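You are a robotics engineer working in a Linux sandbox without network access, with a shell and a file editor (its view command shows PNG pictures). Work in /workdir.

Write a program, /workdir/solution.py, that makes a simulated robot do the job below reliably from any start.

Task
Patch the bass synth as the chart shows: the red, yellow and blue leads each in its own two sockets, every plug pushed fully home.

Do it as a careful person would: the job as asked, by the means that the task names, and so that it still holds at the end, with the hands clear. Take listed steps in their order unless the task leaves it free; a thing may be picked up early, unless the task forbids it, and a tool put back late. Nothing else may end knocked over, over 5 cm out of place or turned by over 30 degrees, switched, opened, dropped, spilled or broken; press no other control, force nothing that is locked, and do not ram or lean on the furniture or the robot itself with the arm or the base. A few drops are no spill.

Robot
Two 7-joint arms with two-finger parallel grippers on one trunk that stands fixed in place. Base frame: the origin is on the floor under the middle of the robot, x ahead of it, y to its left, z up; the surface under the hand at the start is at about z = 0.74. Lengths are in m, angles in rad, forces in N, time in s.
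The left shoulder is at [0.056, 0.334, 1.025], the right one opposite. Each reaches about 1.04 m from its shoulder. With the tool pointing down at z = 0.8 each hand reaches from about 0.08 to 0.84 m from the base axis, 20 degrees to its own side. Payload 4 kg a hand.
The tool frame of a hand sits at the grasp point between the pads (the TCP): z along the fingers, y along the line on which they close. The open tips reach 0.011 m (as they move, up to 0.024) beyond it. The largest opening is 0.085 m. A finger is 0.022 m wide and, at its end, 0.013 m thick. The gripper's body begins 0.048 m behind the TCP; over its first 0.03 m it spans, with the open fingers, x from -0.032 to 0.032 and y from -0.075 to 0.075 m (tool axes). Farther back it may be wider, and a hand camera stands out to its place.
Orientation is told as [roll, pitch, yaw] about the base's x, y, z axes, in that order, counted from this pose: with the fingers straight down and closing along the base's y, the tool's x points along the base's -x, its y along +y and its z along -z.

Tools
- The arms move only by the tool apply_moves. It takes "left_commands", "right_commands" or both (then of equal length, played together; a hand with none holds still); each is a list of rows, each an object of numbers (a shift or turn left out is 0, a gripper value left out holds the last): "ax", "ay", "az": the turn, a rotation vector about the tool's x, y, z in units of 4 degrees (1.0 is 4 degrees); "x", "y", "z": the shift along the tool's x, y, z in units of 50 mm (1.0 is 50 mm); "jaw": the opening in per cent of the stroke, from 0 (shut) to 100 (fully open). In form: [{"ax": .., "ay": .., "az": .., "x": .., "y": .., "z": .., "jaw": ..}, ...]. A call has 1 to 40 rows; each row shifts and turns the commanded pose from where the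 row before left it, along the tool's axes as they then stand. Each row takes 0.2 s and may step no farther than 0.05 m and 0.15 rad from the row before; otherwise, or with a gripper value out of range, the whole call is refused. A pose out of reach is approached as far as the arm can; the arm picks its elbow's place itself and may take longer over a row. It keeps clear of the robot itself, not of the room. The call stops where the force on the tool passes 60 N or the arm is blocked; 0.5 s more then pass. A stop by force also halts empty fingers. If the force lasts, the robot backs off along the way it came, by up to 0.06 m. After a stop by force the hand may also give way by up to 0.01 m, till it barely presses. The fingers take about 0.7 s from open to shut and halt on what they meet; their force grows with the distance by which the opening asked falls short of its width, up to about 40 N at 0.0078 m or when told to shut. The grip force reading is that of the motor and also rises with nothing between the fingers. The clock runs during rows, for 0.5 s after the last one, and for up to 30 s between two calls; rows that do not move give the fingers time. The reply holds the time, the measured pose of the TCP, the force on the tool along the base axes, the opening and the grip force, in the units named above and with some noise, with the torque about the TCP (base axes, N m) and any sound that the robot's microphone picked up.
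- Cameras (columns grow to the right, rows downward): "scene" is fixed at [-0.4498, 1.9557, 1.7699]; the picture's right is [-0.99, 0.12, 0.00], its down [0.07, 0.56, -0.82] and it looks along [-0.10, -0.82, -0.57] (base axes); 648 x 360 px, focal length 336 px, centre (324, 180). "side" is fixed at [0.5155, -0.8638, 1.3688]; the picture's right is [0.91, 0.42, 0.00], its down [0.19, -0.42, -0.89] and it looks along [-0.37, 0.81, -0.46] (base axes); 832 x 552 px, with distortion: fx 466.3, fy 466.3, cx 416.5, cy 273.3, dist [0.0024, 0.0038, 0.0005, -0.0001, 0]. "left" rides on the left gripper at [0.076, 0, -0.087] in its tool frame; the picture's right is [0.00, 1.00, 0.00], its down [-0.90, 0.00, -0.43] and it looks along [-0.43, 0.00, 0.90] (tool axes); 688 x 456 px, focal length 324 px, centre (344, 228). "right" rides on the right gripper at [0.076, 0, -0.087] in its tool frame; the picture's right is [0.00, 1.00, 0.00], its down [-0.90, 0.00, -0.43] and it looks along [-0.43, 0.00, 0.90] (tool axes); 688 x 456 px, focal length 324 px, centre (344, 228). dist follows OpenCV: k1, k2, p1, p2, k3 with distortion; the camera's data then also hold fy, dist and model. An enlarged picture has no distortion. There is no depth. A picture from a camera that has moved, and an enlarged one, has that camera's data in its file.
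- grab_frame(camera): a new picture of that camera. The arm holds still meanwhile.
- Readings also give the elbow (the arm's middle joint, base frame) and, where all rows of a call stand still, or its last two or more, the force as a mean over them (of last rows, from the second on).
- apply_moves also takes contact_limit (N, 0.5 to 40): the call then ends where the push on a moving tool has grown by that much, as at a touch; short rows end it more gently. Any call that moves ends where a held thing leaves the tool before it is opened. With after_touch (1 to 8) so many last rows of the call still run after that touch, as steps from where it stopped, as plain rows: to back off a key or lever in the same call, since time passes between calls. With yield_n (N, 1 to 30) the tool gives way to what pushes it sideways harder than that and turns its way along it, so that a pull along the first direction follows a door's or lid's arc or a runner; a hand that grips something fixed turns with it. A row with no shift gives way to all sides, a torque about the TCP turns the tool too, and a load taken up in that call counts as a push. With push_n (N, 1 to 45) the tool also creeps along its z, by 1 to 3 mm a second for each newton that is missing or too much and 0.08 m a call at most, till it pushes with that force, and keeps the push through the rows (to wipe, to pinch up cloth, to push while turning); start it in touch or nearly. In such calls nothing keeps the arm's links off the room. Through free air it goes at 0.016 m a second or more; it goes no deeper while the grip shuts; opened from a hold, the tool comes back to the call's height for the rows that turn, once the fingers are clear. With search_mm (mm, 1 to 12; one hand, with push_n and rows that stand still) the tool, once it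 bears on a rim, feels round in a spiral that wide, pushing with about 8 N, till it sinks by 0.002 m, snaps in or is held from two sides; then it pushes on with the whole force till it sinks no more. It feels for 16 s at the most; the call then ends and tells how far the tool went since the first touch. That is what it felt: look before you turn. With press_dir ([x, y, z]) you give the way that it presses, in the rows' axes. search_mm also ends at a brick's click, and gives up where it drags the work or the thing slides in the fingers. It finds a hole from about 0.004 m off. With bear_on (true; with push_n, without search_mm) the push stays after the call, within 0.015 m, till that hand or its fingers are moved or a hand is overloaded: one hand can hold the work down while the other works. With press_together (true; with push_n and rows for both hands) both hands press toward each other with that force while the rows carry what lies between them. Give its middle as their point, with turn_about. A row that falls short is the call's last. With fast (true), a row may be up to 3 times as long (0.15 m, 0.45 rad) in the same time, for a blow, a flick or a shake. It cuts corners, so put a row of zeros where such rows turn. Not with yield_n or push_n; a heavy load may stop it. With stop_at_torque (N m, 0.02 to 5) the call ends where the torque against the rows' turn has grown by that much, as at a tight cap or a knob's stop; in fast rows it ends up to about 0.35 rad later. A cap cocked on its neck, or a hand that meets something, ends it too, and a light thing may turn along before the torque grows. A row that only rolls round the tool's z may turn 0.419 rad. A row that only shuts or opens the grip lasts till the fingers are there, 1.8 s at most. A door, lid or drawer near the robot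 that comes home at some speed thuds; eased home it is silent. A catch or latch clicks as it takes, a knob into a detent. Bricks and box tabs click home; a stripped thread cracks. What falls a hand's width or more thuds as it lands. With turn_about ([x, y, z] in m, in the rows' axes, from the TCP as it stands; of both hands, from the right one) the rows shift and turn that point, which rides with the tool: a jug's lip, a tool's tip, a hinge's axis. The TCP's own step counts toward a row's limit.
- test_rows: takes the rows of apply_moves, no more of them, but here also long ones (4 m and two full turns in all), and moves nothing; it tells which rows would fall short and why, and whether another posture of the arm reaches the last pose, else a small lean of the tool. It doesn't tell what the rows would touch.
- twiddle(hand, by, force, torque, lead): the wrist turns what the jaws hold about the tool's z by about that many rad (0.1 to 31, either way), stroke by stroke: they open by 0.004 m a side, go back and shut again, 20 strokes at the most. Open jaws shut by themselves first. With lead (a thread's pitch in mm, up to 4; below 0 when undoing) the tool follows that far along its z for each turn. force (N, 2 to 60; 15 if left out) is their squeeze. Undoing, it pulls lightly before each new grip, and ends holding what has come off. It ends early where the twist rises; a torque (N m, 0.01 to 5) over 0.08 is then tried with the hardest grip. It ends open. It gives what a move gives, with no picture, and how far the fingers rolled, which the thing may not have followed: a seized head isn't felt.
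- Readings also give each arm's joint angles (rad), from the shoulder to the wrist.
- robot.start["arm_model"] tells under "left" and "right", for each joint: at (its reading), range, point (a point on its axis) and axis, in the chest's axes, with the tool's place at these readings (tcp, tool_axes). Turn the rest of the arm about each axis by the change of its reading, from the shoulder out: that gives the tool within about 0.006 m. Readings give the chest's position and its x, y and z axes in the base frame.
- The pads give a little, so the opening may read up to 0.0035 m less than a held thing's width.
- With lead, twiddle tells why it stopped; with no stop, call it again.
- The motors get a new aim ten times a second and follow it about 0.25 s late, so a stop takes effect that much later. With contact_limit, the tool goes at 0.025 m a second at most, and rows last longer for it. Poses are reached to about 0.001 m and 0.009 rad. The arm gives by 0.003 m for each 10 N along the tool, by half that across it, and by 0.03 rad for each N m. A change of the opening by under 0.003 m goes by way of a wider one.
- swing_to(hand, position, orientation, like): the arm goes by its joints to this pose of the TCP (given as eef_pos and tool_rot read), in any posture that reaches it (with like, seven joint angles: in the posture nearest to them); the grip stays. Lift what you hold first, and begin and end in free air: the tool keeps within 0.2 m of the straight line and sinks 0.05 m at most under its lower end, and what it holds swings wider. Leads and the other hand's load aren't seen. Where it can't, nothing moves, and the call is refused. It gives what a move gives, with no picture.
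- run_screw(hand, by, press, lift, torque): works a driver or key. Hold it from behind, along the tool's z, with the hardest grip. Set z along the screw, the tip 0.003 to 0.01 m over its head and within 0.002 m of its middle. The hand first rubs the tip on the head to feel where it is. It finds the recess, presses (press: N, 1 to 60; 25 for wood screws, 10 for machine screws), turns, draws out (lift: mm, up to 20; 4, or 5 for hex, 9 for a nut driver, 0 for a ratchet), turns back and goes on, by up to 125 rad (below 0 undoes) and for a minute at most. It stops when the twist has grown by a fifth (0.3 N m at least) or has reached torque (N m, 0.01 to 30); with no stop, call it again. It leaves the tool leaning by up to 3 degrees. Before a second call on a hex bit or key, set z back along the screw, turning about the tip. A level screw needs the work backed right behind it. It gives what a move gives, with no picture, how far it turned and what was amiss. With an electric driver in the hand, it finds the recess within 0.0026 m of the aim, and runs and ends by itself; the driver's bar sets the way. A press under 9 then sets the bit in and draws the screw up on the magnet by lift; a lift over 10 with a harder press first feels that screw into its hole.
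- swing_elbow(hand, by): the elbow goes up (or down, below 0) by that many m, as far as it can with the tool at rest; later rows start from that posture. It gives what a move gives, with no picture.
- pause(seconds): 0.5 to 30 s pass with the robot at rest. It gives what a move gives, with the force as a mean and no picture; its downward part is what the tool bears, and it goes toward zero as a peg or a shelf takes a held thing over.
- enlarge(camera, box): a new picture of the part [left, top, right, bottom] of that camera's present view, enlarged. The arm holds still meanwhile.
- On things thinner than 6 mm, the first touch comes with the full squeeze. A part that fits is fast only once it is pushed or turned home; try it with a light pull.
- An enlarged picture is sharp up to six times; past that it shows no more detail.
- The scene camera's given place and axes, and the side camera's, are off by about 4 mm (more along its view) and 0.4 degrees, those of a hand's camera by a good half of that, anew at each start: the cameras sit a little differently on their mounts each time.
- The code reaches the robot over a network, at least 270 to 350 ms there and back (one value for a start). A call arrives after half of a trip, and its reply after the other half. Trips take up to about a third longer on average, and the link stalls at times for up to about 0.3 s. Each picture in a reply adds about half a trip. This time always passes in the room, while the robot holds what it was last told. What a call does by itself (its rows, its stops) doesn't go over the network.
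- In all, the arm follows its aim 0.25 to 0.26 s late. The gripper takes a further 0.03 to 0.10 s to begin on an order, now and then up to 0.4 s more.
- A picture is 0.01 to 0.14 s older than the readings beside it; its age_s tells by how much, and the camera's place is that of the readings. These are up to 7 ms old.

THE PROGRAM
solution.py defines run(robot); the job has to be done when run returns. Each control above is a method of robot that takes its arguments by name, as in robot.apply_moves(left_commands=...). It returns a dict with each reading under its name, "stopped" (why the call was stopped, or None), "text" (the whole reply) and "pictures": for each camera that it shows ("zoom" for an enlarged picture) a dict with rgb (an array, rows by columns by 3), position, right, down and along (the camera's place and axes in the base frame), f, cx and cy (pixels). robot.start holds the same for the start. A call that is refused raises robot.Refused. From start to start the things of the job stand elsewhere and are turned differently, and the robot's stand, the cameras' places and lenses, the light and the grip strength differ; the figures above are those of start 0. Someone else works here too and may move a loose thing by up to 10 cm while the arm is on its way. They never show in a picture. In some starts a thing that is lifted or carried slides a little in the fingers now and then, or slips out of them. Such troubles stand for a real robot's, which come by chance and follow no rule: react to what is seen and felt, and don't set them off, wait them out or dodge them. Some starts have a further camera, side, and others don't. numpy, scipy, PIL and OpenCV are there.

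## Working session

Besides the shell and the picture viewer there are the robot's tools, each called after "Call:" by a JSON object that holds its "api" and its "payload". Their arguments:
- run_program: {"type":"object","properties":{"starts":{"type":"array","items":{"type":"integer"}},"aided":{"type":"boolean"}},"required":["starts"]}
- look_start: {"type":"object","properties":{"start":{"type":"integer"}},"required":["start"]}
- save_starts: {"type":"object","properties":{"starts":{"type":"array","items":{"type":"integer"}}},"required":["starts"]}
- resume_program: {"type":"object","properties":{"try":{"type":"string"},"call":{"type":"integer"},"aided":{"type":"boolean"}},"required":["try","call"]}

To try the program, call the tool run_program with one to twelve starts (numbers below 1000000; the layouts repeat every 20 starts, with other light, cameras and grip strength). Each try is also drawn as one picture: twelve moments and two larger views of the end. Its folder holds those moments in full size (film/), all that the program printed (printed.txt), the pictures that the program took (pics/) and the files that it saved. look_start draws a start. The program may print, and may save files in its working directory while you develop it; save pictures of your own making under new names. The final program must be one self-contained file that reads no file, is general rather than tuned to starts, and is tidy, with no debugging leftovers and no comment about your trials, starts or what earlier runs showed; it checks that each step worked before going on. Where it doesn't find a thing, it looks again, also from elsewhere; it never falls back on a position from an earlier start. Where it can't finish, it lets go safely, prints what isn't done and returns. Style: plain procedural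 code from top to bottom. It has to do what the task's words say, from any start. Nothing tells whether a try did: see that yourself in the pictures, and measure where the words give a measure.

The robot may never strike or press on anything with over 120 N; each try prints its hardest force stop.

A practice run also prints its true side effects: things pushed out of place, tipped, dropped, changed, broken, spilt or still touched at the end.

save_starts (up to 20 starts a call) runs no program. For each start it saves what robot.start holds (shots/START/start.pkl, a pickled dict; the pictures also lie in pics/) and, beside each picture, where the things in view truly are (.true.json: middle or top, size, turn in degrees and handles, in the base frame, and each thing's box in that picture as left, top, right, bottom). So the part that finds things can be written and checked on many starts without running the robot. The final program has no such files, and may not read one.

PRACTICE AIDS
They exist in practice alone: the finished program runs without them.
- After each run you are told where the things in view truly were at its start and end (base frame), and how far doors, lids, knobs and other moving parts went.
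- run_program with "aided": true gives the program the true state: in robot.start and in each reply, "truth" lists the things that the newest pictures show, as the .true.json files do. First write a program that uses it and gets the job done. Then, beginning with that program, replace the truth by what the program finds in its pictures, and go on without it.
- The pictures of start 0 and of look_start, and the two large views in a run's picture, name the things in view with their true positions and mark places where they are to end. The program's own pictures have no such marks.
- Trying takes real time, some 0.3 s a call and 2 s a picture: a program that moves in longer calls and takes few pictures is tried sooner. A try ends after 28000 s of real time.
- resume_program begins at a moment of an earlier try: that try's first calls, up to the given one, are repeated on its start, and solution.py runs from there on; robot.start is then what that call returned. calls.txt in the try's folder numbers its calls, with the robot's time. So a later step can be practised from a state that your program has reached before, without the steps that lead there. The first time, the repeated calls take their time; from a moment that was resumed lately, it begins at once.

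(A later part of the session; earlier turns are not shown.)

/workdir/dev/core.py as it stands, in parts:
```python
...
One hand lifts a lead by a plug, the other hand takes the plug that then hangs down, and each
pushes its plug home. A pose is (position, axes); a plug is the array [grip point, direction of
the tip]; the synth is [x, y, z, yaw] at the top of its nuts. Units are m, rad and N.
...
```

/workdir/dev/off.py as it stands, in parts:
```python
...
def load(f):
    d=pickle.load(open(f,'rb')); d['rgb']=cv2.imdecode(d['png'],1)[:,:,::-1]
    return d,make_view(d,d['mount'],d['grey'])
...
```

Call:
{"api": "run_program", "payload": {"starts": [41000,42002,43012,44013,45015,46016,47017,48018,49019,50004,51003,52009]}}

```text
start 41000: the program ran to its end; ended at 736 s after 339 calls; force stops 0; side effects: none; picture: runs/039_start41000/film.png
truly, at the start (base frame, m): patch lead middle [0.293, 0.153, 0.743]; patch plug middle [0.329, -0.019, 0.747], turned 11.0 degrees; patch lead middle [0.349, 0.017, 0.743]; patch plug middle [0.329, 0.192, 0.747], turned 7.0 degrees; patch plug middle [0.369, -0.158, 0.747], turned 7.0 degrees; patch lead middle [0.413, 0.15, 0.743]; patch plug middle [0.439, 0.324, 0.747], turned -9.0 degrees; patch plug middle [0.386, -0.024, 0.747], turned -9.0 degrees; bass synth tone knob middle [0.477, 0.177, 0.805], turned to 200.0 degrees (shut 0.0, open 300.0); bass synth tune knob middle [0.539, 0.179, 0.805], turned to 150.0 degrees (shut 0.0, open 300.0); bass synth decay knob middle [0.479, 0.115, 0.805], turned to 120.0 degrees (shut 0.0, open 300.0); bass synth rate knob middle [0.541, 0.117, 0.805], turned to 90.0 degrees (shut 0.0, open 300.0); diffuser block middle [0.434, -0.327, 0.78],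 turned -92.0 degrees; diffuser block middle [0.506, -0.325, 0.78], turned -93.0 degrees; diffuser block middle [0.362, -0.326, 0.78], turned -92.0 degrees; bass synth middle [0.52, 0.05, 0.769], turned -88.0 degrees
truly, at the end (base frame, m): patch lead middle [0.491, 0.033, 0.908]; patch plug middle [0.518, 0.048, 0.807], turned 94.0 degrees; patch plug middle [0.471, 0.047, 0.807], turned -26.0 degrees; patch lead middle [0.501, -0.043, 0.906]; patch plug middle [0.473, 0.006, 0.807], turned 103.0 degrees; patch plug middle [0.521, -0.075, 0.807], turned 65.0 degrees; patch lead middle [0.52, -0.02, 0.908]; patch plug middle [0.565, 0.009, 0.807], turned 110.0 degrees; patch plug middle [0.474, -0.035, 0.807], turned 58.0 degrees; diffuser block middle [0.434, -0.327, 0.78], turned -92.0 degrees; diffuser block middle [0.362, -0.326, 0.78], turned -92.0 degrees; diffuser block middle [0.506, -0.325, 0.78], turned -93.0 degrees; diffuser block middle [0.434, -0.41, 0.755], turned -93.0 degrees; diffuser block middle [0.29, -0.327, 0.78], turned -86.0 degrees; diffuser block middle [0.362, -0.406, 0.755], turned -90.0 degrees; diffuser block middle [0.506, -0.407, 0.755], turned -91.0 degrees
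truly, parts that move: bass synth tone knob turns from 0 (shut) to 300 (open) degrees: 200 at the start, 200 to 200 on the way, 200 at the end; bass synth tune knob turns from 0 (shut) to 300 (open) degrees: 150 at the start, 150 to 150 on the way, 150 at the end; bass synth decay knob turns from 0 (shut) to 300 (open) degrees: 120 at the start, 120 to 120 on the way, 120 at the end; bass synth rate knob turns from 0 (shut) to 300 (open) degrees: 90 at the start, 90 to 90 on the way, 90 at the end
blue lead: a plug has to be gripped afresh
All three leads are patched.

start 42002: the program ran to its end; ended at 719 s after 340 calls; force stops 0; side effects: none; picture: runs/039_start42002/film.png
truly, at the start (base frame, m): patch lead middle [0.301, -0.024, 0.743]; patch plug middle [0.311, 0.151, 0.747], turned -3.0 degrees; patch plug middle [0.29, -0.2, 0.747], turned -3.0 degrees; patch lead middle [0.347, -0.089, 0.743]; patch plug middle [0.352, 0.087, 0.747], turned -2.0 degrees; patch plug middle [0.342, -0.265, 0.747], turned -2.0 degrees; patch lead middle [0.429, -0.037, 0.743]; patch plug middle [0.424, 0.139, 0.747], turned 2.0 degrees; patch plug middle [0.435, -0.213, 0.747], turned 2.0 degrees; bass synth decay knob middle [0.523, 0.04, 0.805], turned to 120.0 degrees (shut 0.0, open 300.0); bass synth tone knob middle [0.529, 0.102, 0.805], turned to 200.0 degrees (shut 0.0, open 300.0); bass synth rate knob middle [0.584, 0.033, 0.805], turned to 90.0 degrees (shut 0.0, open 300.0); bass synth tune knob middle [0.591, 0.095, 0.805], turned to 150.0 degrees (shut 0.0, open 300.0); diffuser block middle [0.434, -0.427, 0.78], turned -92.0 degrees; diffuser block middle [0.506, -0.425, 0.78], turned -93.0 degrees; diffuser block middle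 [0.362, -0.426, 0.78], turned -92.0 degrees
truly, at the end (base frame, m): patch lead middle [0.527, -0.038, 0.909]; patch plug middle [0.553, -0.032, 0.807], turned 94.0 degrees; patch plug middle [0.507, -0.027, 0.807], turned 2.0 degrees; patch lead middle [0.527, -0.12, 0.906]; patch plug middle [0.503, -0.068, 0.807], turned 104.0 degrees; patch plug middle [0.54, -0.154, 0.807], turned 56.0 degrees; patch lead middle [0.541, -0.086, 0.907]; patch plug middle [0.594, -0.077, 0.807], turned 100.0 degrees; patch plug middle [0.498, -0.109, 0.807], turned 72.0 degrees; diffuser block middle [0.434, -0.427, 0.78], turned -92.0 degrees; diffuser block middle [0.362, -0.426, 0.78], turned -92.0 degrees; diffuser block middle [0.506, -0.425, 0.78], turned -93.0 degrees; diffuser block middle [0.29, -0.427, 0.78], turned -86.0 degrees; demo tin middle [0.395, 0.44, 0.748], turned -90.0 degrees; strap lock box middle [0.485, 0.44, 0.749], turned -86.0 degrees; diffuser block middle [0.578, -0.43, 0.78], turned -94.0 degrees
truly, parts that move: bass synth decay knob turns from 0 (shut) to 300 (open) degrees: 120 at the start, 120 to 120 on the way, 120 at the end; bass synth tone knob turns from 0 (shut) to 300 (open) degrees: 200 at the start, 200 to 200 on the way, 200 at the end; bass synth rate knob turns from 0 (shut) to 300 (open) degrees: 90 at the start, 90 to 90 on the way, 90 at the end; bass synth tune knob turns from 0 (shut) to 300 (open) degrees: 150 at the start, 150 to 150 on the way, 150 at the end
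blue lead: a plug has to be gripped afresh
All three leads are patched.

start 43012: the program ran to its end; ended at 761 s after 349 calls; force stops 0; side effects: none; picture: runs/039_start43012/film.png
truly, at the start (base frame, m): patch lead middle [0.262, 0.062, 0.743]; patch plug middle [0.259, 0.238, 0.747], turned 1.0 degrees; patch plug middle [0.264, -0.114, 0.747], turned 1.0 degrees; patch lead middle [0.369, 0.13, 0.743]; patch plug middle [0.369, 0.306, 0.747], turned 0.0 degrees; patch plug middle [0.37, -0.046, 0.747], turned 0.0 degrees; patch lead middle [0.399, 0.008, 0.743]; patch plug middle [0.406, 0.184, 0.747], turned -2.0 degrees; patch plug middle [0.393, -0.168, 0.747], turned -2.0 degrees; bass synth tone knob middle [0.499, 0.147, 0.805], turned to 200.0 degrees (shut 0.0, open 300.0); bass synth tune knob middle [0.56, 0.144, 0.805], turned to 150.0 degrees (shut 0.0, open 300.0); bass synth decay knob middle [0.495, 0.086, 0.805], turned to 120.0 degrees (shut 0.0, open 300.0); bass synth rate knob middle [0.557, 0.082, 0.805], turned to 90.0 degrees (shut 0.0, open 300.0); diffuser block middle [0.434, -0.327, 0.78], turned -92.0 degrees; diffuser block middle [0.362, -0.326, 0.78], turned -92.0 degrees; diffuser block middle [0.506, -0.325, 0.78], turned -93.0 degrees
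truly, at the end (base frame, m): patch lead middle [0.503, 0.01, 0.91]; patch plug middle [0.528, 0.016, 0.807], turned 90.0 degrees; patch plug middle [0.482, 0.018, 0.807], turned 15.0 degrees; patch lead middle [0.503, -0.065, 0.908]; patch plug middle [0.479, -0.023, 0.807], turned 96.0 degrees; patch plug middle [0.52, -0.107, 0.807], turned 64.0 degrees; patch lead middle [0.534, -0.057, 0.905]; patch plug middle [0.571, -0.028, 0.807], turned 93.0 degrees; patch plug middle [0.477, -0.064, 0.807], turned 64.0 degrees; diffuser block middle [0.434, -0.327, 0.78], turned -92.0 degrees; diffuser block middle [0.362, -0.326, 0.78], turned -92.0 degrees; diffuser block middle [0.506, -0.325, 0.78], turned -93.0 degrees; diffuser block middle [0.434, -0.41, 0.755], turned -93.0 degrees; diffuser block middle [0.29, -0.327, 0.78], turned -86.0 degrees; diffuser block middle [0.362, -0.406, 0.755], turned -90.0 degrees; diffuser block middle [0.506, -0.407, 0.755], turned -91.0 degrees
truly, parts that move: bass synth tone knob turns from 0 (shut) to 300 (open) degrees: 200 at the start, 200 to 200 on the way, 200 at the end; bass synth tune knob turns from 0 (shut) to 300 (open) degrees: 150 at the start, 150 to 150 on the way, 150 at the end; bass synth decay knob turns from 0 (shut) to 300 (open) degrees: 120 at the start, 120 to 120 on the way, 120 at the end; bass synth rate knob turns from 0 (shut) to 300 (open) degrees: 90 at the start, 90 to 90 on the way, 90 at the end
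blue lead: a plug has to be gripped afresh
All three leads are patched.

start 44013: the program ran to its end; ended at 679 s after 315 calls; force stops 0; side effects: none; picture: runs/039_start44013/film.png
truly, at the start (base frame, m): patch lead middle [0.276, 0.015, 0.743]; patch plug middle [0.285, 0.191, 0.747], turned -3.0 degrees; patch plug middle [0.268, -0.161, 0.747], turned -3.0 degrees; patch lead middle [0.352, 0.021, 0.743]; patch plug middle [0.348, 0.197, 0.747], turned 1.0 degrees; patch plug middle [0.356, -0.155, 0.747], turned 1.0 degrees; patch lead middle [0.413, 0.089, 0.743]; patch plug middle [0.415, 0.265, 0.747], turned -1.0 degrees; patch plug middle [0.41, -0.087, 0.747], turned -1.0 degrees; bass synth tone knob middle [0.534, 0.077, 0.805], turned to 200.0 degrees (shut 0.0, open 300.0); bass synth decay knob middle [0.528, 0.015, 0.805], turned to 120.0 degrees (shut 0.0, open 300.0); bass synth tune knob middle [0.595, 0.071, 0.805], turned to 150.0 degrees (shut 0.0, open 300.0); bass synth rate knob middle [0.59, 0.01, 0.805], turned to 90.0 degrees (shut 0.0, open 300.0); diffuser block middle [0.506, -0.425, 0.78], turned -93.0 degrees; diffuser block middle [0.434, -0.427, 0.78], turned -92.0 degrees; diffuser block middle [0.578, -0.43, 0.78], turned -94.0 degrees
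truly, at the end (base frame, m): patch lead middle [0.533, -0.064, 0.909]; patch plug middle [0.558, -0.056, 0.807], turned 95.0 degrees; patch plug middle [0.512, -0.052, 0.807], turned -3.0 degrees; patch lead middle [0.534, -0.144, 0.907]; patch plug middle [0.509, -0.092, 0.807], turned 105.0 degrees; patch plug middle [0.547, -0.179, 0.807], turned 65.0 degrees; patch lead middle [0.551, -0.133, 0.905]; patch plug middle [0.6, -0.101, 0.807], turned 103.0 degrees; patch plug middle [0.505, -0.133, 0.807], turned 63.0 degrees; diffuser block middle [0.434, -0.427, 0.78], turned -92.0 degrees; diffuser block middle [0.362, -0.426, 0.78], turned -92.0 degrees; diffuser block middle [0.506, -0.425, 0.78], turned -93.0 degrees; diffuser block middle [0.29, -0.427, 0.78], turned -86.0 degrees; demo tin middle [0.395, 0.44, 0.748], turned -90.0 degrees; strap lock box middle [0.485, 0.44, 0.749], turned -86.0 degrees; diffuser block middle [0.578, -0.43, 0.78], turned -94.0 degrees
truly, parts that move: bass synth tone knob turns from 0 (shut) to 300 (open) degrees: 200 at the start, 200 to 200 on the way, 200 at the end; bass synth decay knob turns from 0 (shut) to 300 (open) degrees: 120 at the start, 120 to 120 on the way, 120 at the end; bass synth tune knob turns from 0 (shut) to 300 (open) degrees: 150 at the start, 150 to 150 on the way, 150 at the end; bass synth rate knob turns from 0 (shut) to 300 (open) degrees: 90 at the start, 90 to 90 on the way, 90 at the end
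All three leads are patched.

start 45015: the program ran to its end; ended at 759 s after 339 calls; force stops 0; side effects: none; picture: runs/039_start45015/film.png
truly, at the start (base frame, m): patch lead middle [0.278, -0.023, 0.743]; patch plug middle [0.277, 0.153, 0.747], turned 0.0 degrees; patch plug middle [0.279, -0.199, 0.747], turned 0.0 degrees; patch lead middle [0.329, -0.04, 0.743]; patch plug middle [0.336, 0.135, 0.747], turned -3.0 degrees; patch plug middle [0.321, -0.216, 0.747], turned -3.0 degrees; patch lead middle [0.376, -0.031, 0.743]; patch plug middle [0.382, 0.145, 0.747], turned -2.0 degrees; patch plug middle [0.369, -0.207, 0.747], turned -2.0 degrees; bass synth tone knob middle [0.499, 0.092, 0.805], turned to 200.0 degrees (shut 0.0, open 300.0); bass synth tune knob middle [0.56, 0.085, 0.805], turned to 150.0 degrees (shut 0.0, open 300.0); bass synth decay knob middle [0.492, 0.03, 0.805], turned to 120.0 degrees (shut 0.0, open 300.0); bass synth rate knob middle [0.554, 0.023, 0.805], turned to 90.0 degrees (shut 0.0, open 300.0); diffuser block middle [0.434, -0.377, 0.78], turned -92.0 degrees; diffuser block middle [0.506, -0.375, 0.78], turned -93.0 degrees; diffuser block middle [0.362, -0.376, 0.78], turned -92.0 degrees
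truly, at the end (base frame, m): patch lead middle [0.491, -0.053, 0.908]; patch plug middle [0.522, -0.041, 0.807], turned 99.0 degrees; patch plug middle [0.476, -0.037, 0.807], turned -21.0 degrees; patch lead middle [0.507, -0.1, 0.898]; patch plug middle [0.472, -0.077, 0.807], turned 90.0 degrees; patch plug middle [0.509, -0.164, 0.807], turned 81.0 degrees; patch lead middle [0.507, -0.096, 0.905]; patch plug middle [0.563, -0.087, 0.807], turned 108.0 degrees; patch plug middle [0.467, -0.118, 0.807], turned 67.0 degrees; diffuser block middle [0.434, -0.377, 0.78], turned -92.0 degrees; diffuser block middle [0.362, -0.376, 0.78], turned -92.0 degrees; diffuser block middle [0.506, -0.375, 0.78], turned -93.0 degrees; diffuser block middle [0.29, -0.377, 0.78], turned -86.0 degrees; diffuser block middle [0.434, -0.46, 0.755], turned -93.0 degrees; diffuser block middle [0.578, -0.38, 0.78], turned -94.0 degrees; diffuser block middle [0.362, -0.456, 0.755], turned -90.0 degrees
truly, parts that move: bass synth tone knob turns from 0 (shut) to 300 (open) degrees: 200 at the start, 200 to 200 on the way, 200 at the end; bass synth tune knob turns from 0 (shut) to 300 (open) degrees: 150 at the start, 150 to 150 on the way, 150 at the end; bass synth decay knob turns from 0 (shut) to 300 (open) degrees: 120 at the start, 120 to 120 on the way, 120 at the end; bass synth rate knob turns from 0 (shut) to 300 (open) degrees: 90 at the start, 90 to 90 on the way, 90 at the end
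blue lead: a plug has to be gripped afresh
All three leads are patched.

start 46016: the program ran to its end; ended at 701 s after 337 calls; force stops 0; side effects: none; picture: runs/039_start46016/film.png
truly, at the start (base frame, m): patch lead middle [0.343, 0.035, 0.743]; patch plug middle [0.329, 0.21, 0.747], turned 4.0 degrees; patch plug middle [0.356, -0.141, 0.747], turned 4.0 degrees; patch lead middle [0.416, 0.008, 0.743]; patch plug middle [0.413, 0.184, 0.747], turned 1.0 degrees; patch plug middle [0.419, -0.168, 0.747], turned 1.0 degrees; patch lead middle [0.488, 0.112, 0.743]; patch plug middle [0.485, 0.288, 0.747], turned 1.0 degrees; patch plug middle [0.491, -0.064, 0.747], turned 1.0 degrees; bass synth tone knob middle [0.56, 0.208, 0.805], turned to 200.0 degrees (shut 0.0, open 300.0); bass synth tune knob middle [0.621, 0.213, 0.805], turned to 150.0 degrees (shut 0.0, open 300.0); bass synth decay knob middle [0.565, 0.146, 0.805], turned to 120.0 degrees (shut 0.0, open 300.0); diffuser block middle [0.484, -0.327, 0.78], turned -92.0 degrees; bass synth rate knob middle [0.627, 0.151, 0.805], turned to 90.0 degrees (shut 0.0, open 300.0); diffuser block middle [0.556, -0.325, 0.78], turned -93.0 degrees; diffuser block middle [0.412, -0.326, 0.78], turned -92.0 degrees
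truly, at the end (base frame, m): patch lead middle [0.575, 0.06, 0.905]; patch plug middle [0.607, 0.081, 0.807], turned 97.0 degrees; patch plug middle [0.561, 0.077, 0.807], turned -1.0 degrees; patch lead middle [0.6, 0.0, 0.908]; patch plug middle [0.565, 0.037, 0.807], turned 97.0 degrees; patch plug middle [0.617, -0.041, 0.807], turned 70.0 degrees; patch lead middle [0.613, 0.005, 0.906]; patch plug middle [0.657, 0.044, 0.807], turned 106.0 degrees; patch plug middle [0.568, -0.005, 0.807], turned 63.0 degrees; diffuser block middle [0.412, -0.326, 0.78], turned -92.0 degrees; diffuser block middle [0.484, -0.327, 0.78], turned -92.0 degrees; diffuser block middle [0.34, -0.327, 0.78], turned -86.0 degrees; diffuser block middle [0.412, -0.405, 0.755], turned -90.0 degrees; diffuser block middle [0.484, -0.41, 0.755], turned -93.0 degrees; diffuser block middle [0.556, -0.325, 0.78], turned -93.0 degrees; bass synth tone knob middle [0.56, 0.208, 0.805], turned to 200.0 degrees (shut 0.0, open 300.0)
truly, parts that move: bass synth tone knob turns from 0 (shut) to 300 (open) degrees: 200 at the start, 200 to 200 on the way, 200 at the end; bass synth tune knob turns from 0 (shut) to 300 (open) degrees: 150 at the start, 150 to 150 on the way, 150 at the end; bass synth decay knob turns from 0 (shut) to 300 (open) degrees: 120 at the start, 120 to 120 on the way, 120 at the end; bass synth rate knob turns from 0 (shut) to 300 (open) degrees: 90 at the start, 90 to 90 on the way, 90 at the end
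blue lead: a plug has to be gripped afresh
All three leads are patched.

start 47017: the program ran to its end; ended at 782 s after 341 calls; force stops 0; side effects: none; picture: runs/039_start47017/film.png
truly, at the start (base frame, m): patch lead middle [0.289, -0.097, 0.743]; patch plug middle [0.319, 0.077, 0.747], turned -10.0 degrees; patch plug middle [0.26, -0.27, 0.747], turned -10.0 degrees; patch lead middle [0.352, -0.089, 0.743]; patch plug middle [0.364, 0.087, 0.747], turned -4.0 degrees; patch plug middle [0.339, -0.265, 0.747], turned -4.0 degrees; patch lead middle [0.401, -0.08, 0.743]; patch plug middle [0.41, 0.096, 0.747], turned -3.0 degrees; patch plug middle [0.392, -0.256, 0.747], turned -3.0 degrees; bass synth tone knob middle [0.494, 0.011, 0.805], turned to 200.0 degrees (shut 0.0, open 300.0); bass synth tune knob middle [0.556, 0.011, 0.805], turned to 150.0 degrees (shut 0.0, open 300.0); bass synth decay knob middle [0.494, -0.051, 0.805], turned to 120.0 degrees (shut 0.0, open 300.0); bass synth rate knob middle [0.556, -0.051, 0.805], turned to 90.0 degrees (shut 0.0, open 300.0); diffuser block middle [0.434, -0.477, 0.78], turned -92.0 degrees; diffuser block middle [0.506, -0.475, 0.78], turned -93.0 degrees; diffuser block middle [0.362, -0.476, 0.78], turned -92.0 degrees
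truly, at the end (base frame, m): patch lead middle [0.513, -0.131, 0.908]; patch plug middle [0.484, -0.118, 0.807], turned 137.0 degrees; patch plug middle [0.53, -0.119, 0.807], turned 56.0 degrees; patch lead middle [0.526, -0.192, 0.902]; patch plug middle [0.484, -0.16, 0.807], turned 164.0 degrees; patch plug middle [0.53, -0.242, 0.807], turned 73.0 degrees; patch lead middle [0.543, -0.217, 0.863]; patch plug middle [0.576, -0.16, 0.807], turned 75.0 degrees; patch plug middle [0.484, -0.201, 0.807], turned 59.0 degrees; diffuser block middle [0.434, -0.477, 0.78], turned -92.0 degrees; diffuser block middle [0.362, -0.476, 0.78], turned -92.0 degrees; demo tin middle [0.395, 0.39, 0.748], turned -90.0 degrees; diffuser block middle [0.506, -0.475, 0.78], turned -93.0 degrees; strap lock box middle [0.485, 0.39, 0.749], turned -86.0 degrees; harmonica box middle [0.31, 0.39, 0.751], turned -93.0 degrees; diffuser block middle [0.29, -0.477, 0.78], turned -86.0 degrees
truly, parts that move: bass synth tone knob turns from 0 (shut) to 300 (open) degrees: 200 at the start, 200 to 200 on the way, 200 at the end; bass synth tune knob turns from 0 (shut) to 300 (open) degrees: 150 at the start, 150 to 150 on the way, 150 at the end; bass synth decay knob turns from 0 (shut) to 300 (open) degrees: 120 at the start, 120 to 120 on the way, 120 at the end; bass synth rate knob turns from 0 (shut) to 300 (open) degrees: 90 at the start, 90 to 90 on the way, 90 at the end
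blue lead: a plug has to be gripped afresh
All three leads are patched.

start 48018: the program ran to its end; ended at 674 s after 310 calls; force stops 0; side effects: none; picture: runs/039_start48018/film.png
truly, at the start (base frame, m): patch lead middle [0.332, 0.079, 0.743]; patch plug middle [0.353, 0.254, 0.747], turned -7.0 degrees; patch plug middle [0.31, -0.096, 0.747], turned -7.0 degrees; patch lead middle [0.404, 0.026, 0.743]; patch plug middle [0.416, 0.202, 0.747], turned -4.0 degrees; patch plug middle [0.392, -0.149, 0.747], turned -4.0 degrees; patch lead middle [0.446, 0.018, 0.743]; patch plug middle [0.46, 0.194, 0.747], turned -5.0 degrees; patch plug middle [0.432, -0.157, 0.747], turned -5.0 degrees; bass synth tone knob middle [0.597, 0.204, 0.805], turned to 200.0 degrees (shut 0.0, open 300.0); bass synth decay knob middle [0.583, 0.144, 0.805], turned to 120.0 degrees (shut 0.0, open 300.0); bass synth tune knob middle [0.657, 0.19, 0.805], turned to 150.0 degrees (shut 0.0, open 300.0); bass synth rate knob middle [0.644, 0.13, 0.805], turned to 90.0 degrees (shut 0.0, open 300.0); bass synth middle [0.607, 0.07, 0.769], turned -103.0 degrees; diffuser block middle [0.412, -0.326, 0.78], turned -92.0 degrees; diffuser block middle [0.484, -0.327, 0.78], turned -92.0 degrees
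truly, at the end (base frame, m): patch lead middle [0.569, 0.056, 0.905]; patch plug middle [0.604, 0.069, 0.807], turned 92.0 degrees; patch plug middle [0.559, 0.079, 0.807], turned -21.0 degrees; patch lead middle [0.568, -0.005, 0.907]; patch plug middle [0.55, 0.039, 0.807], turned 92.0 degrees; patch plug middle [0.577, -0.051, 0.807], turned 65.0 degrees; patch lead middle [0.589, 0.019, 0.907]; patch plug middle [0.64, 0.019, 0.807], turned 91.0 degrees; patch plug middle [0.541, -0.001, 0.807], turned 73.0 degrees; diffuser block middle [0.412, -0.326, 0.78], turned -92.0 degrees; diffuser block middle [0.484, -0.327, 0.78], turned -92.0 degrees; diffuser block middle [0.34, -0.327, 0.78], turned -86.0 degrees; diffuser block middle [0.412, -0.405, 0.755], turned -90.0 degrees; diffuser block middle [0.556, -0.325, 0.78], turned -93.0 degrees; diffuser block middle [0.484, -0.41, 0.755], turned -93.0 degrees; diffuser block middle [0.34, -0.407, 0.755], turned -91.0 degrees
truly, parts that move: bass synth tone knob turns from 0 (shut) to 300 (open) degrees: 200 at the start, 200 to 200 on the way, 200 at the end; bass synth decay knob turns from 0 (shut) to 300 (open) degrees: 120 at the start, 120 to 120 on the way, 120 at the end; bass synth tune knob turns from 0 (shut) to 300 (open) degrees: 150 at the start, 150 to 150 on the way, 150 at the end; bass synth rate knob turns from 0 (shut) to 300 (open) degrees: 90 at the start, 90 to 90 on the way, 90 at the end
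All three leads are patched.

start 49019: the program ran to its end; ended at 792 s after 372 calls; force stops 0; side effects: none; picture: runs/039_start49019/film.png
truly, at the start (base frame, m): patch lead middle [0.416, 0.088, 0.743]; patch plug middle [0.464, 0.258, 0.747], turned 169.0 degrees; patch plug middle [0.349, -0.075, 0.747], turned -24.0 degrees; patch lead middle [0.405, 0.041, 0.745]; patch plug middle [0.365, 0.212, 0.746], turned 14.0 degrees; patch plug middle [0.432, -0.132, 0.746], turned -175.0 degrees; patch lead middle [0.543, 0.094, 0.743]; patch plug middle [0.598, 0.262, 0.747], turned 162.0 degrees; patch plug middle [0.488, -0.073, 0.747], turned -18.0 degrees; bass synth tone knob middle [0.568, 0.05, 0.806], turned to 200.0 degrees (shut 0.0, open 300.0); bass synth decay knob middle [0.569, -0.012, 0.806], turned to 120.0 degrees (shut 0.0, open 300.0); bass synth tune knob middle [0.63, 0.051, 0.806], turned to 150.0 degrees (shut 0.0, open 300.0); diffuser block middle [0.412, -0.426, 0.78], turned -92.0 degrees; diffuser block middle [0.34, -0.427, 0.78], turned -86.0 degrees; diffuser block middle [0.484, -0.427, 0.78], turned -92.0 degrees; harmonica box middle [0.36, 0.44, 0.751], turned -93.0 degrees
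truly, at the end (base frame, m): patch lead middle [0.582, -0.094, 0.908]; patch plug middle [0.609, -0.079, 0.807], turned 93.0 degrees; patch plug middle [0.563, -0.079, 0.807], turned -29.0 degrees; patch lead middle [0.591, -0.154, 0.906]; patch plug middle [0.563, -0.12, 0.807], turned 85.0 degrees; patch plug middle [0.61, -0.202, 0.807], turned 90.0 degrees; patch lead middle [0.603, -0.128, 0.847]; patch plug middle [0.656, -0.12, 0.807], turned 131.0 degrees; patch plug middle [0.564, -0.161, 0.807], turned 41.0 degrees; diffuser block middle [0.412, -0.426, 0.78], turned -92.0 degrees; diffuser block middle [0.484, -0.427, 0.78], turned -92.0 degrees; diffuser block middle [0.34, -0.427, 0.78], turned -86.0 degrees; diffuser block middle [0.556, -0.425, 0.78], turned -93.0 degrees; demo tin middle [0.445, 0.44, 0.748], turned -90.0 degrees; harmonica box middle [0.36, 0.44, 0.751], turned -93.0 degrees; diffuser block middle [0.412, -0.505, 0.755], turned -90.0 degrees
truly, parts that move: bass synth tone knob turns from 0 (shut) to 300 (open) degrees: 200 at the start, 200 to 200 on the way, 200 at the end; bass synth decay knob turns from 0 (shut) to 300 (open) degrees: 120 at the start, 120 to 120 on the way, 120 at the end; bass synth tune knob turns from 0 (shut) to 300 (open) degrees: 150 at the start, 150 to 150 on the way, 150 at the end; bass synth rate knob turns from 0 (shut) to 300 (open) degrees: 90 at the start, 90 to 90 on the way, 90 at the end
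blue lead: a plug has to be gripped afresh
All three leads are patched.

start 50004: the program ran to its end; ended at 779 s after 351 calls; force stops 0; side effects: none; picture: runs/039_start50004/film.png
truly, at the start (base frame, m): patch lead middle [0.364, 0.142, 0.743]; patch plug middle [0.394, 0.316, 0.747], turned -10.0 degrees; patch plug middle [0.333, -0.031, 0.747], turned -10.0 degrees; patch lead middle [0.371, -0.035, 0.743]; patch plug middle [0.382, 0.141, 0.747], turned -4.0 degrees; patch plug middle [0.359, -0.21, 0.747], turned -4.0 degrees; patch lead middle [0.442, 0.008, 0.743]; patch plug middle [0.447, 0.184, 0.747], turned -2.0 degrees; patch plug middle [0.437, -0.168, 0.747], turned -2.0 degrees; diffuser block middle [0.484, -0.377, 0.78], turned -92.0 degrees; diffuser block middle [0.412, -0.376, 0.78], turned -92.0 degrees; diffuser block middle [0.556, -0.375, 0.78], turned -93.0 degrees; diffuser block middle [0.34, -0.377, 0.78], turned -86.0 degrees; bass synth tone knob middle [0.537, 0.134, 0.805], turned to 200.0 degrees (shut 0.0, open 300.0); diffuser block middle [0.628, -0.38, 0.78], turned -94.0 degrees; bass synth decay knob middle [0.532, 0.072, 0.805], turned to 120.0 degrees (shut 0.0, open 300.0)
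truly, at the end (base frame, m): patch lead middle [0.538, -0.003, 0.91]; patch plug middle [0.563, 0.001, 0.807], turned 93.0 degrees; patch plug middle [0.517, 0.005, 0.807], turned 13.0 degrees; patch lead middle [0.536, -0.072, 0.908]; patch plug middle [0.514, -0.036, 0.807], turned 91.0 degrees; patch plug middle [0.553, -0.121, 0.807], turned 89.0 degrees; patch lead middle [0.555, -0.056, 0.908]; patch plug middle [0.606, -0.043, 0.807], turned 100.0 degrees; patch plug middle [0.51, -0.077, 0.807], turned 61.0 degrees; diffuser block middle [0.412, -0.376, 0.78], turned -92.0 degrees; diffuser block middle [0.484, -0.377, 0.78], turned -92.0 degrees; diffuser block middle [0.34, -0.377, 0.78], turned -86.0 degrees; diffuser block middle [0.556, -0.375, 0.78], turned -93.0 degrees; diffuser block middle [0.412, -0.455, 0.755], turned -90.0 degrees; diffuser block middle [0.484, -0.46, 0.755], turned -93.0 degrees; diffuser block middle [0.34, -0.457, 0.755], turned -91.0 degrees
truly, parts that move: bass synth tone knob turns from 0 (shut) to 300 (open) degrees: 200 at the start, 200 to 200 on the way, 200 at the end; bass synth decay knob turns from 0 (shut) to 300 (open) degrees: 120 at the start, 120 to 120 on the way, 120 at the end; bass synth tune knob turns from 0 (shut) to 300 (open) degrees: 150 at the start, 150 to 150 on the way, 150 at the end; bass synth rate knob turns from 0 (shut) to 300 (open) degrees: 90 at the start, 90 to 90 on the way, 90 at the end
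blue lead: a plug has to be gripped afresh
All three leads are patched.

start 51003: the program ran to its end; ended at 713 s after 336 calls; force stops 0; side effects: none; picture: runs/039_start51003/film.png
truly, at the start (base frame, m): patch lead middle [0.366, 0.061, 0.743]; patch plug middle [0.362, 0.237, 0.747], turned -179.0 degrees; patch plug middle [0.374, -0.115, 0.747], turned 3.0 degrees; patch lead middle [0.396, -0.05, 0.743]; patch plug middle [0.416, 0.125, 0.747], turned -4.0 degrees; patch plug middle [0.366, -0.224, 0.747], turned 169.0 degrees; patch lead middle [0.46, 0.044, 0.743]; patch plug middle [0.478, 0.219, 0.747], turned -6.0 degrees; patch plug middle [0.442, -0.132, 0.747], turned -6.0 degrees; bass synth tone knob middle [0.527, 0.099, 0.805], turned to 200.0 degrees (shut 0.0, open 300.0); bass synth decay knob middle [0.524, 0.037, 0.805], turned to 120.0 degrees (shut 0.0, open 300.0); bass synth tune knob middle [0.589, 0.096, 0.805], turned to 150.0 degrees (shut 0.0, open 300.0); bass synth rate knob middle [0.586, 0.034, 0.805], turned to 90.0 degrees (shut 0.0, open 300.0); diffuser block middle [0.484, -0.427, 0.78], turned -92.0 degrees; diffuser block middle [0.412, -0.426, 0.78], turned -92.0 degrees; bass synth middle [0.562, -0.031, 0.769], turned -92.0 degrees
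truly, at the end (base frame, m): patch lead middle [0.526, -0.051, 0.905]; patch plug middle [0.559, -0.033, 0.807], turned 107.0 degrees; patch plug middle [0.512, -0.031, 0.807], turned -14.0 degrees; patch lead middle [0.538, -0.115, 0.908]; patch plug middle [0.511, -0.072, 0.807], turned 91.0 degrees; patch plug middle [0.554, -0.156, 0.807], turned 87.0 degrees; patch lead middle [0.556, -0.112, 0.904]; patch plug middle [0.603, -0.075, 0.807], turned 118.0 degrees; patch plug middle [0.509, -0.113, 0.807], turned 63.0 degrees; diffuser block middle [0.412, -0.426, 0.78], turned -92.0 degrees; diffuser block middle [0.484, -0.427, 0.78], turned -92.0 degrees; diffuser block middle [0.34, -0.427, 0.78], turned -86.0 degrees; diffuser block middle [0.556, -0.425, 0.78], turned -93.0 degrees; demo tin middle [0.445, 0.44, 0.748], turned -90.0 degrees; harmonica box middle [0.36, 0.44, 0.751], turned -93.0 degrees; diffuser block middle [0.412, -0.505, 0.755], turned -90.0 degrees
truly, parts that move: bass synth tone knob turns from 0 (shut) to 300 (open) degrees: 200 at the start, 200 to 200 on the way, 200 at the end; bass synth decay knob turns from 0 (shut) to 300 (open) degrees: 120 at the start, 120 to 120 on the way, 120 at the end; bass synth tune knob turns from 0 (shut) to 300 (open) degrees: 150 at the start, 150 to 150 on the way, 150 at the end; bass synth rate knob turns from 0 (shut) to 300 (open) degrees: 90 at the start, 90 to 90 on the way, 90 at the end
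blue lead: a plug has to be gripped afresh
All three leads are patched.

start 52009: the program ran to its end; ended at 757 s after 345 calls; force stops 0; side effects: none; picture: runs/039_start52009/film.png
truly, at the start (base frame, m): patch lead middle [0.371, 0.039, 0.743]; patch plug middle [0.384, 0.215, 0.747], turned -4.0 degrees; patch plug middle [0.357, -0.136, 0.747], turned -4.0 degrees; patch lead middle [0.398, -0.063, 0.743]; patch plug middle [0.418, 0.112, 0.747], turned -7.0 degrees; patch plug middle [0.378, -0.238, 0.747], turned -7.0 degrees; patch lead middle [0.492, 0.078, 0.743]; patch plug middle [0.532, 0.25, 0.747], turned -13.0 degrees; patch plug middle [0.453, -0.093, 0.747], turned -13.0 degrees; diffuser block middle [0.484, -0.427, 0.78], turned -92.0 degrees; bass synth decay knob middle [0.582, 0.067, 0.805], turned to 120.0 degrees (shut 0.0, open 300.0); bass synth tone knob middle [0.593, 0.128, 0.805], turned to 200.0 degrees (shut 0.0, open 300.0); diffuser block middle [0.412, -0.426, 0.78], turned -92.0 degrees; diffuser block middle [0.556, -0.425, 0.78], turned -93.0 degrees; diffuser block middle [0.34, -0.427, 0.78], turned -86.0 degrees; diffuser block middle [0.628, -0.43, 0.78], turned -94.0 degrees
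truly, at the end (base frame, m): patch lead middle [0.579, -0.014, 0.909]; patch plug middle [0.606, -0.007, 0.807], turned 90.0 degrees; patch plug middle [0.561, 0.002, 0.807], turned -16.0 degrees; patch lead middle [0.57, -0.092, 0.907]; patch plug middle [0.553, -0.039, 0.807], turned 103.0 degrees; patch plug middle [0.583, -0.128, 0.807], turned 64.0 degrees; patch lead middle [0.591, -0.07, 0.908]; patch plug middle [0.643, -0.056, 0.807], turned 102.0 degrees; patch plug middle [0.545, -0.079, 0.807], turned 64.0 degrees; diffuser block middle [0.412, -0.426, 0.78], turned -92.0 degrees; diffuser block middle [0.484, -0.427, 0.78], turned -92.0 degrees; diffuser block middle [0.34, -0.427, 0.78], turned -86.0 degrees; diffuser block middle [0.556, -0.425, 0.78], turned -93.0 degrees; demo tin middle [0.445, 0.44, 0.748], turned -90.0 degrees; harmonica box middle [0.36, 0.44, 0.751], turned -93.0 degrees; diffuser block middle [0.412, -0.505, 0.755], turned -90.0 degrees
truly, parts that move: bass synth decay knob turns from 0 (shut) to 300 (open) degrees: 120 at the start, 120 to 120 on the way, 120 at the end; bass synth tone knob turns from 0 (shut) to 300 (open) degrees: 200 at the start, 200 to 200 on the way, 200 at the end; bass synth rate knob turns from 0 (shut) to 300 (open) degrees: 90 at the start, 90 to 90 on the way, 90 at the end; bass synth tune knob turns from 0 (shut) to 300 (open) degrees: 150 at the start, 150 to 150 on the way, 150 at the end
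blue lead: a plug has to be gripped afresh
All three leads are patched.
```

View /workdir/runs/039_start49019/film.png

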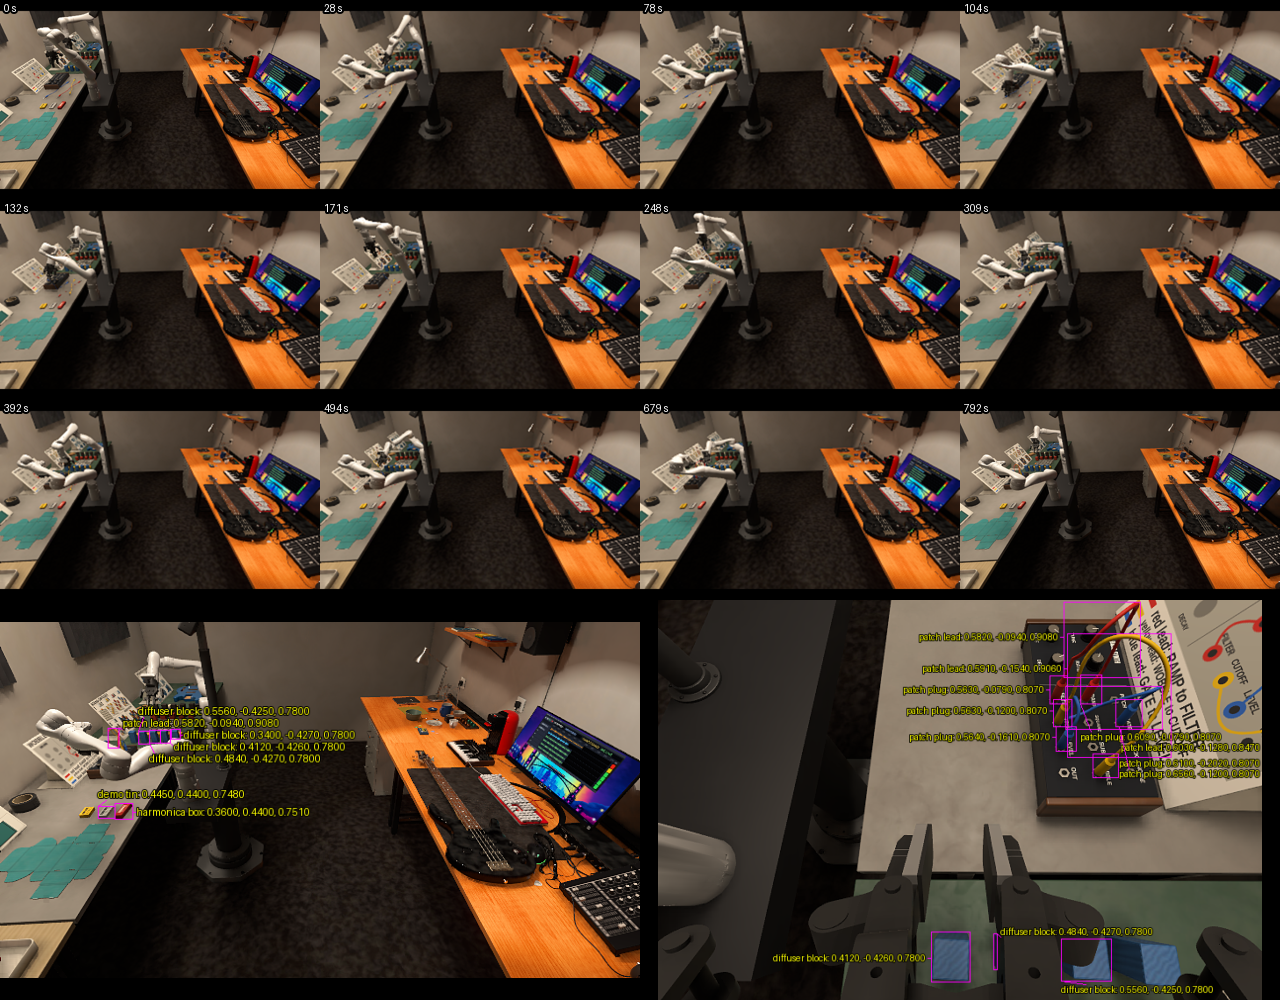

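```bash
cd /workdir; ls runs/039_start49019 runs/039_start49019/pics | tail -12 | tr '\n' ' '; echo; sed -n '40,44p' runs/039_start49019/calls.txt | cut -c1-260; grep -l -i -E 'thud|left the tool|slipp' runs/039*/calls.txt; cmp solution.py runs/039_start49019/solution.py && echo same
```

```text
380_zoom.json 380_zoom.png 388_zoom.json 388_zoom.png 390_zoom.json 390_zoom.png 408_zoom.json 408_zoom.png 414_zoom.json 414_zoom.png 418_zoom.json 418_zoom.png 
40 104.7 s apply_moves
41 106.1 s apply_moves
42 109.1 s apply_moves
43 111.5 s apply_moves
44 113.0 s apply_moves
same
```

```bash
cd /workdir; python - <<'EOF'
import glob,cv2,json,numpy as np
ims=[]
for r in sorted(glob.glob('runs/039_start*')):
    fs=sorted(glob.glob(r+'/pics/*_zoom.png'))[-4:]
    # the last review picture taken from the right
    pick=[f for f in fs if json.load(open(f[:-4]+'.json'))['along'][1]>0.5 and json.load(open(f[:-4]+'.json'))['position'][2]>1.03]
    im=cv2.imread((pick or fs)[-1]); im=cv2.resize(im,None,fx=0.62,fy=0.62,interpolation=cv2.INTER_AREA)[:282,:426]
    cv2.putText(im,r[-5:],(4,16),0,0.55,(0,255,0),2); ims.append(cv2.copyMakeBorder(im,0,284-im.shape[0],0,428-im.shape[1],0))
cv2.imwrite('/tmp/v/end.png',np.vstack([np.hstack(ims[k:k+4]) for k in (0,4,8)]))
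EOF
```

```text
(no output)
```

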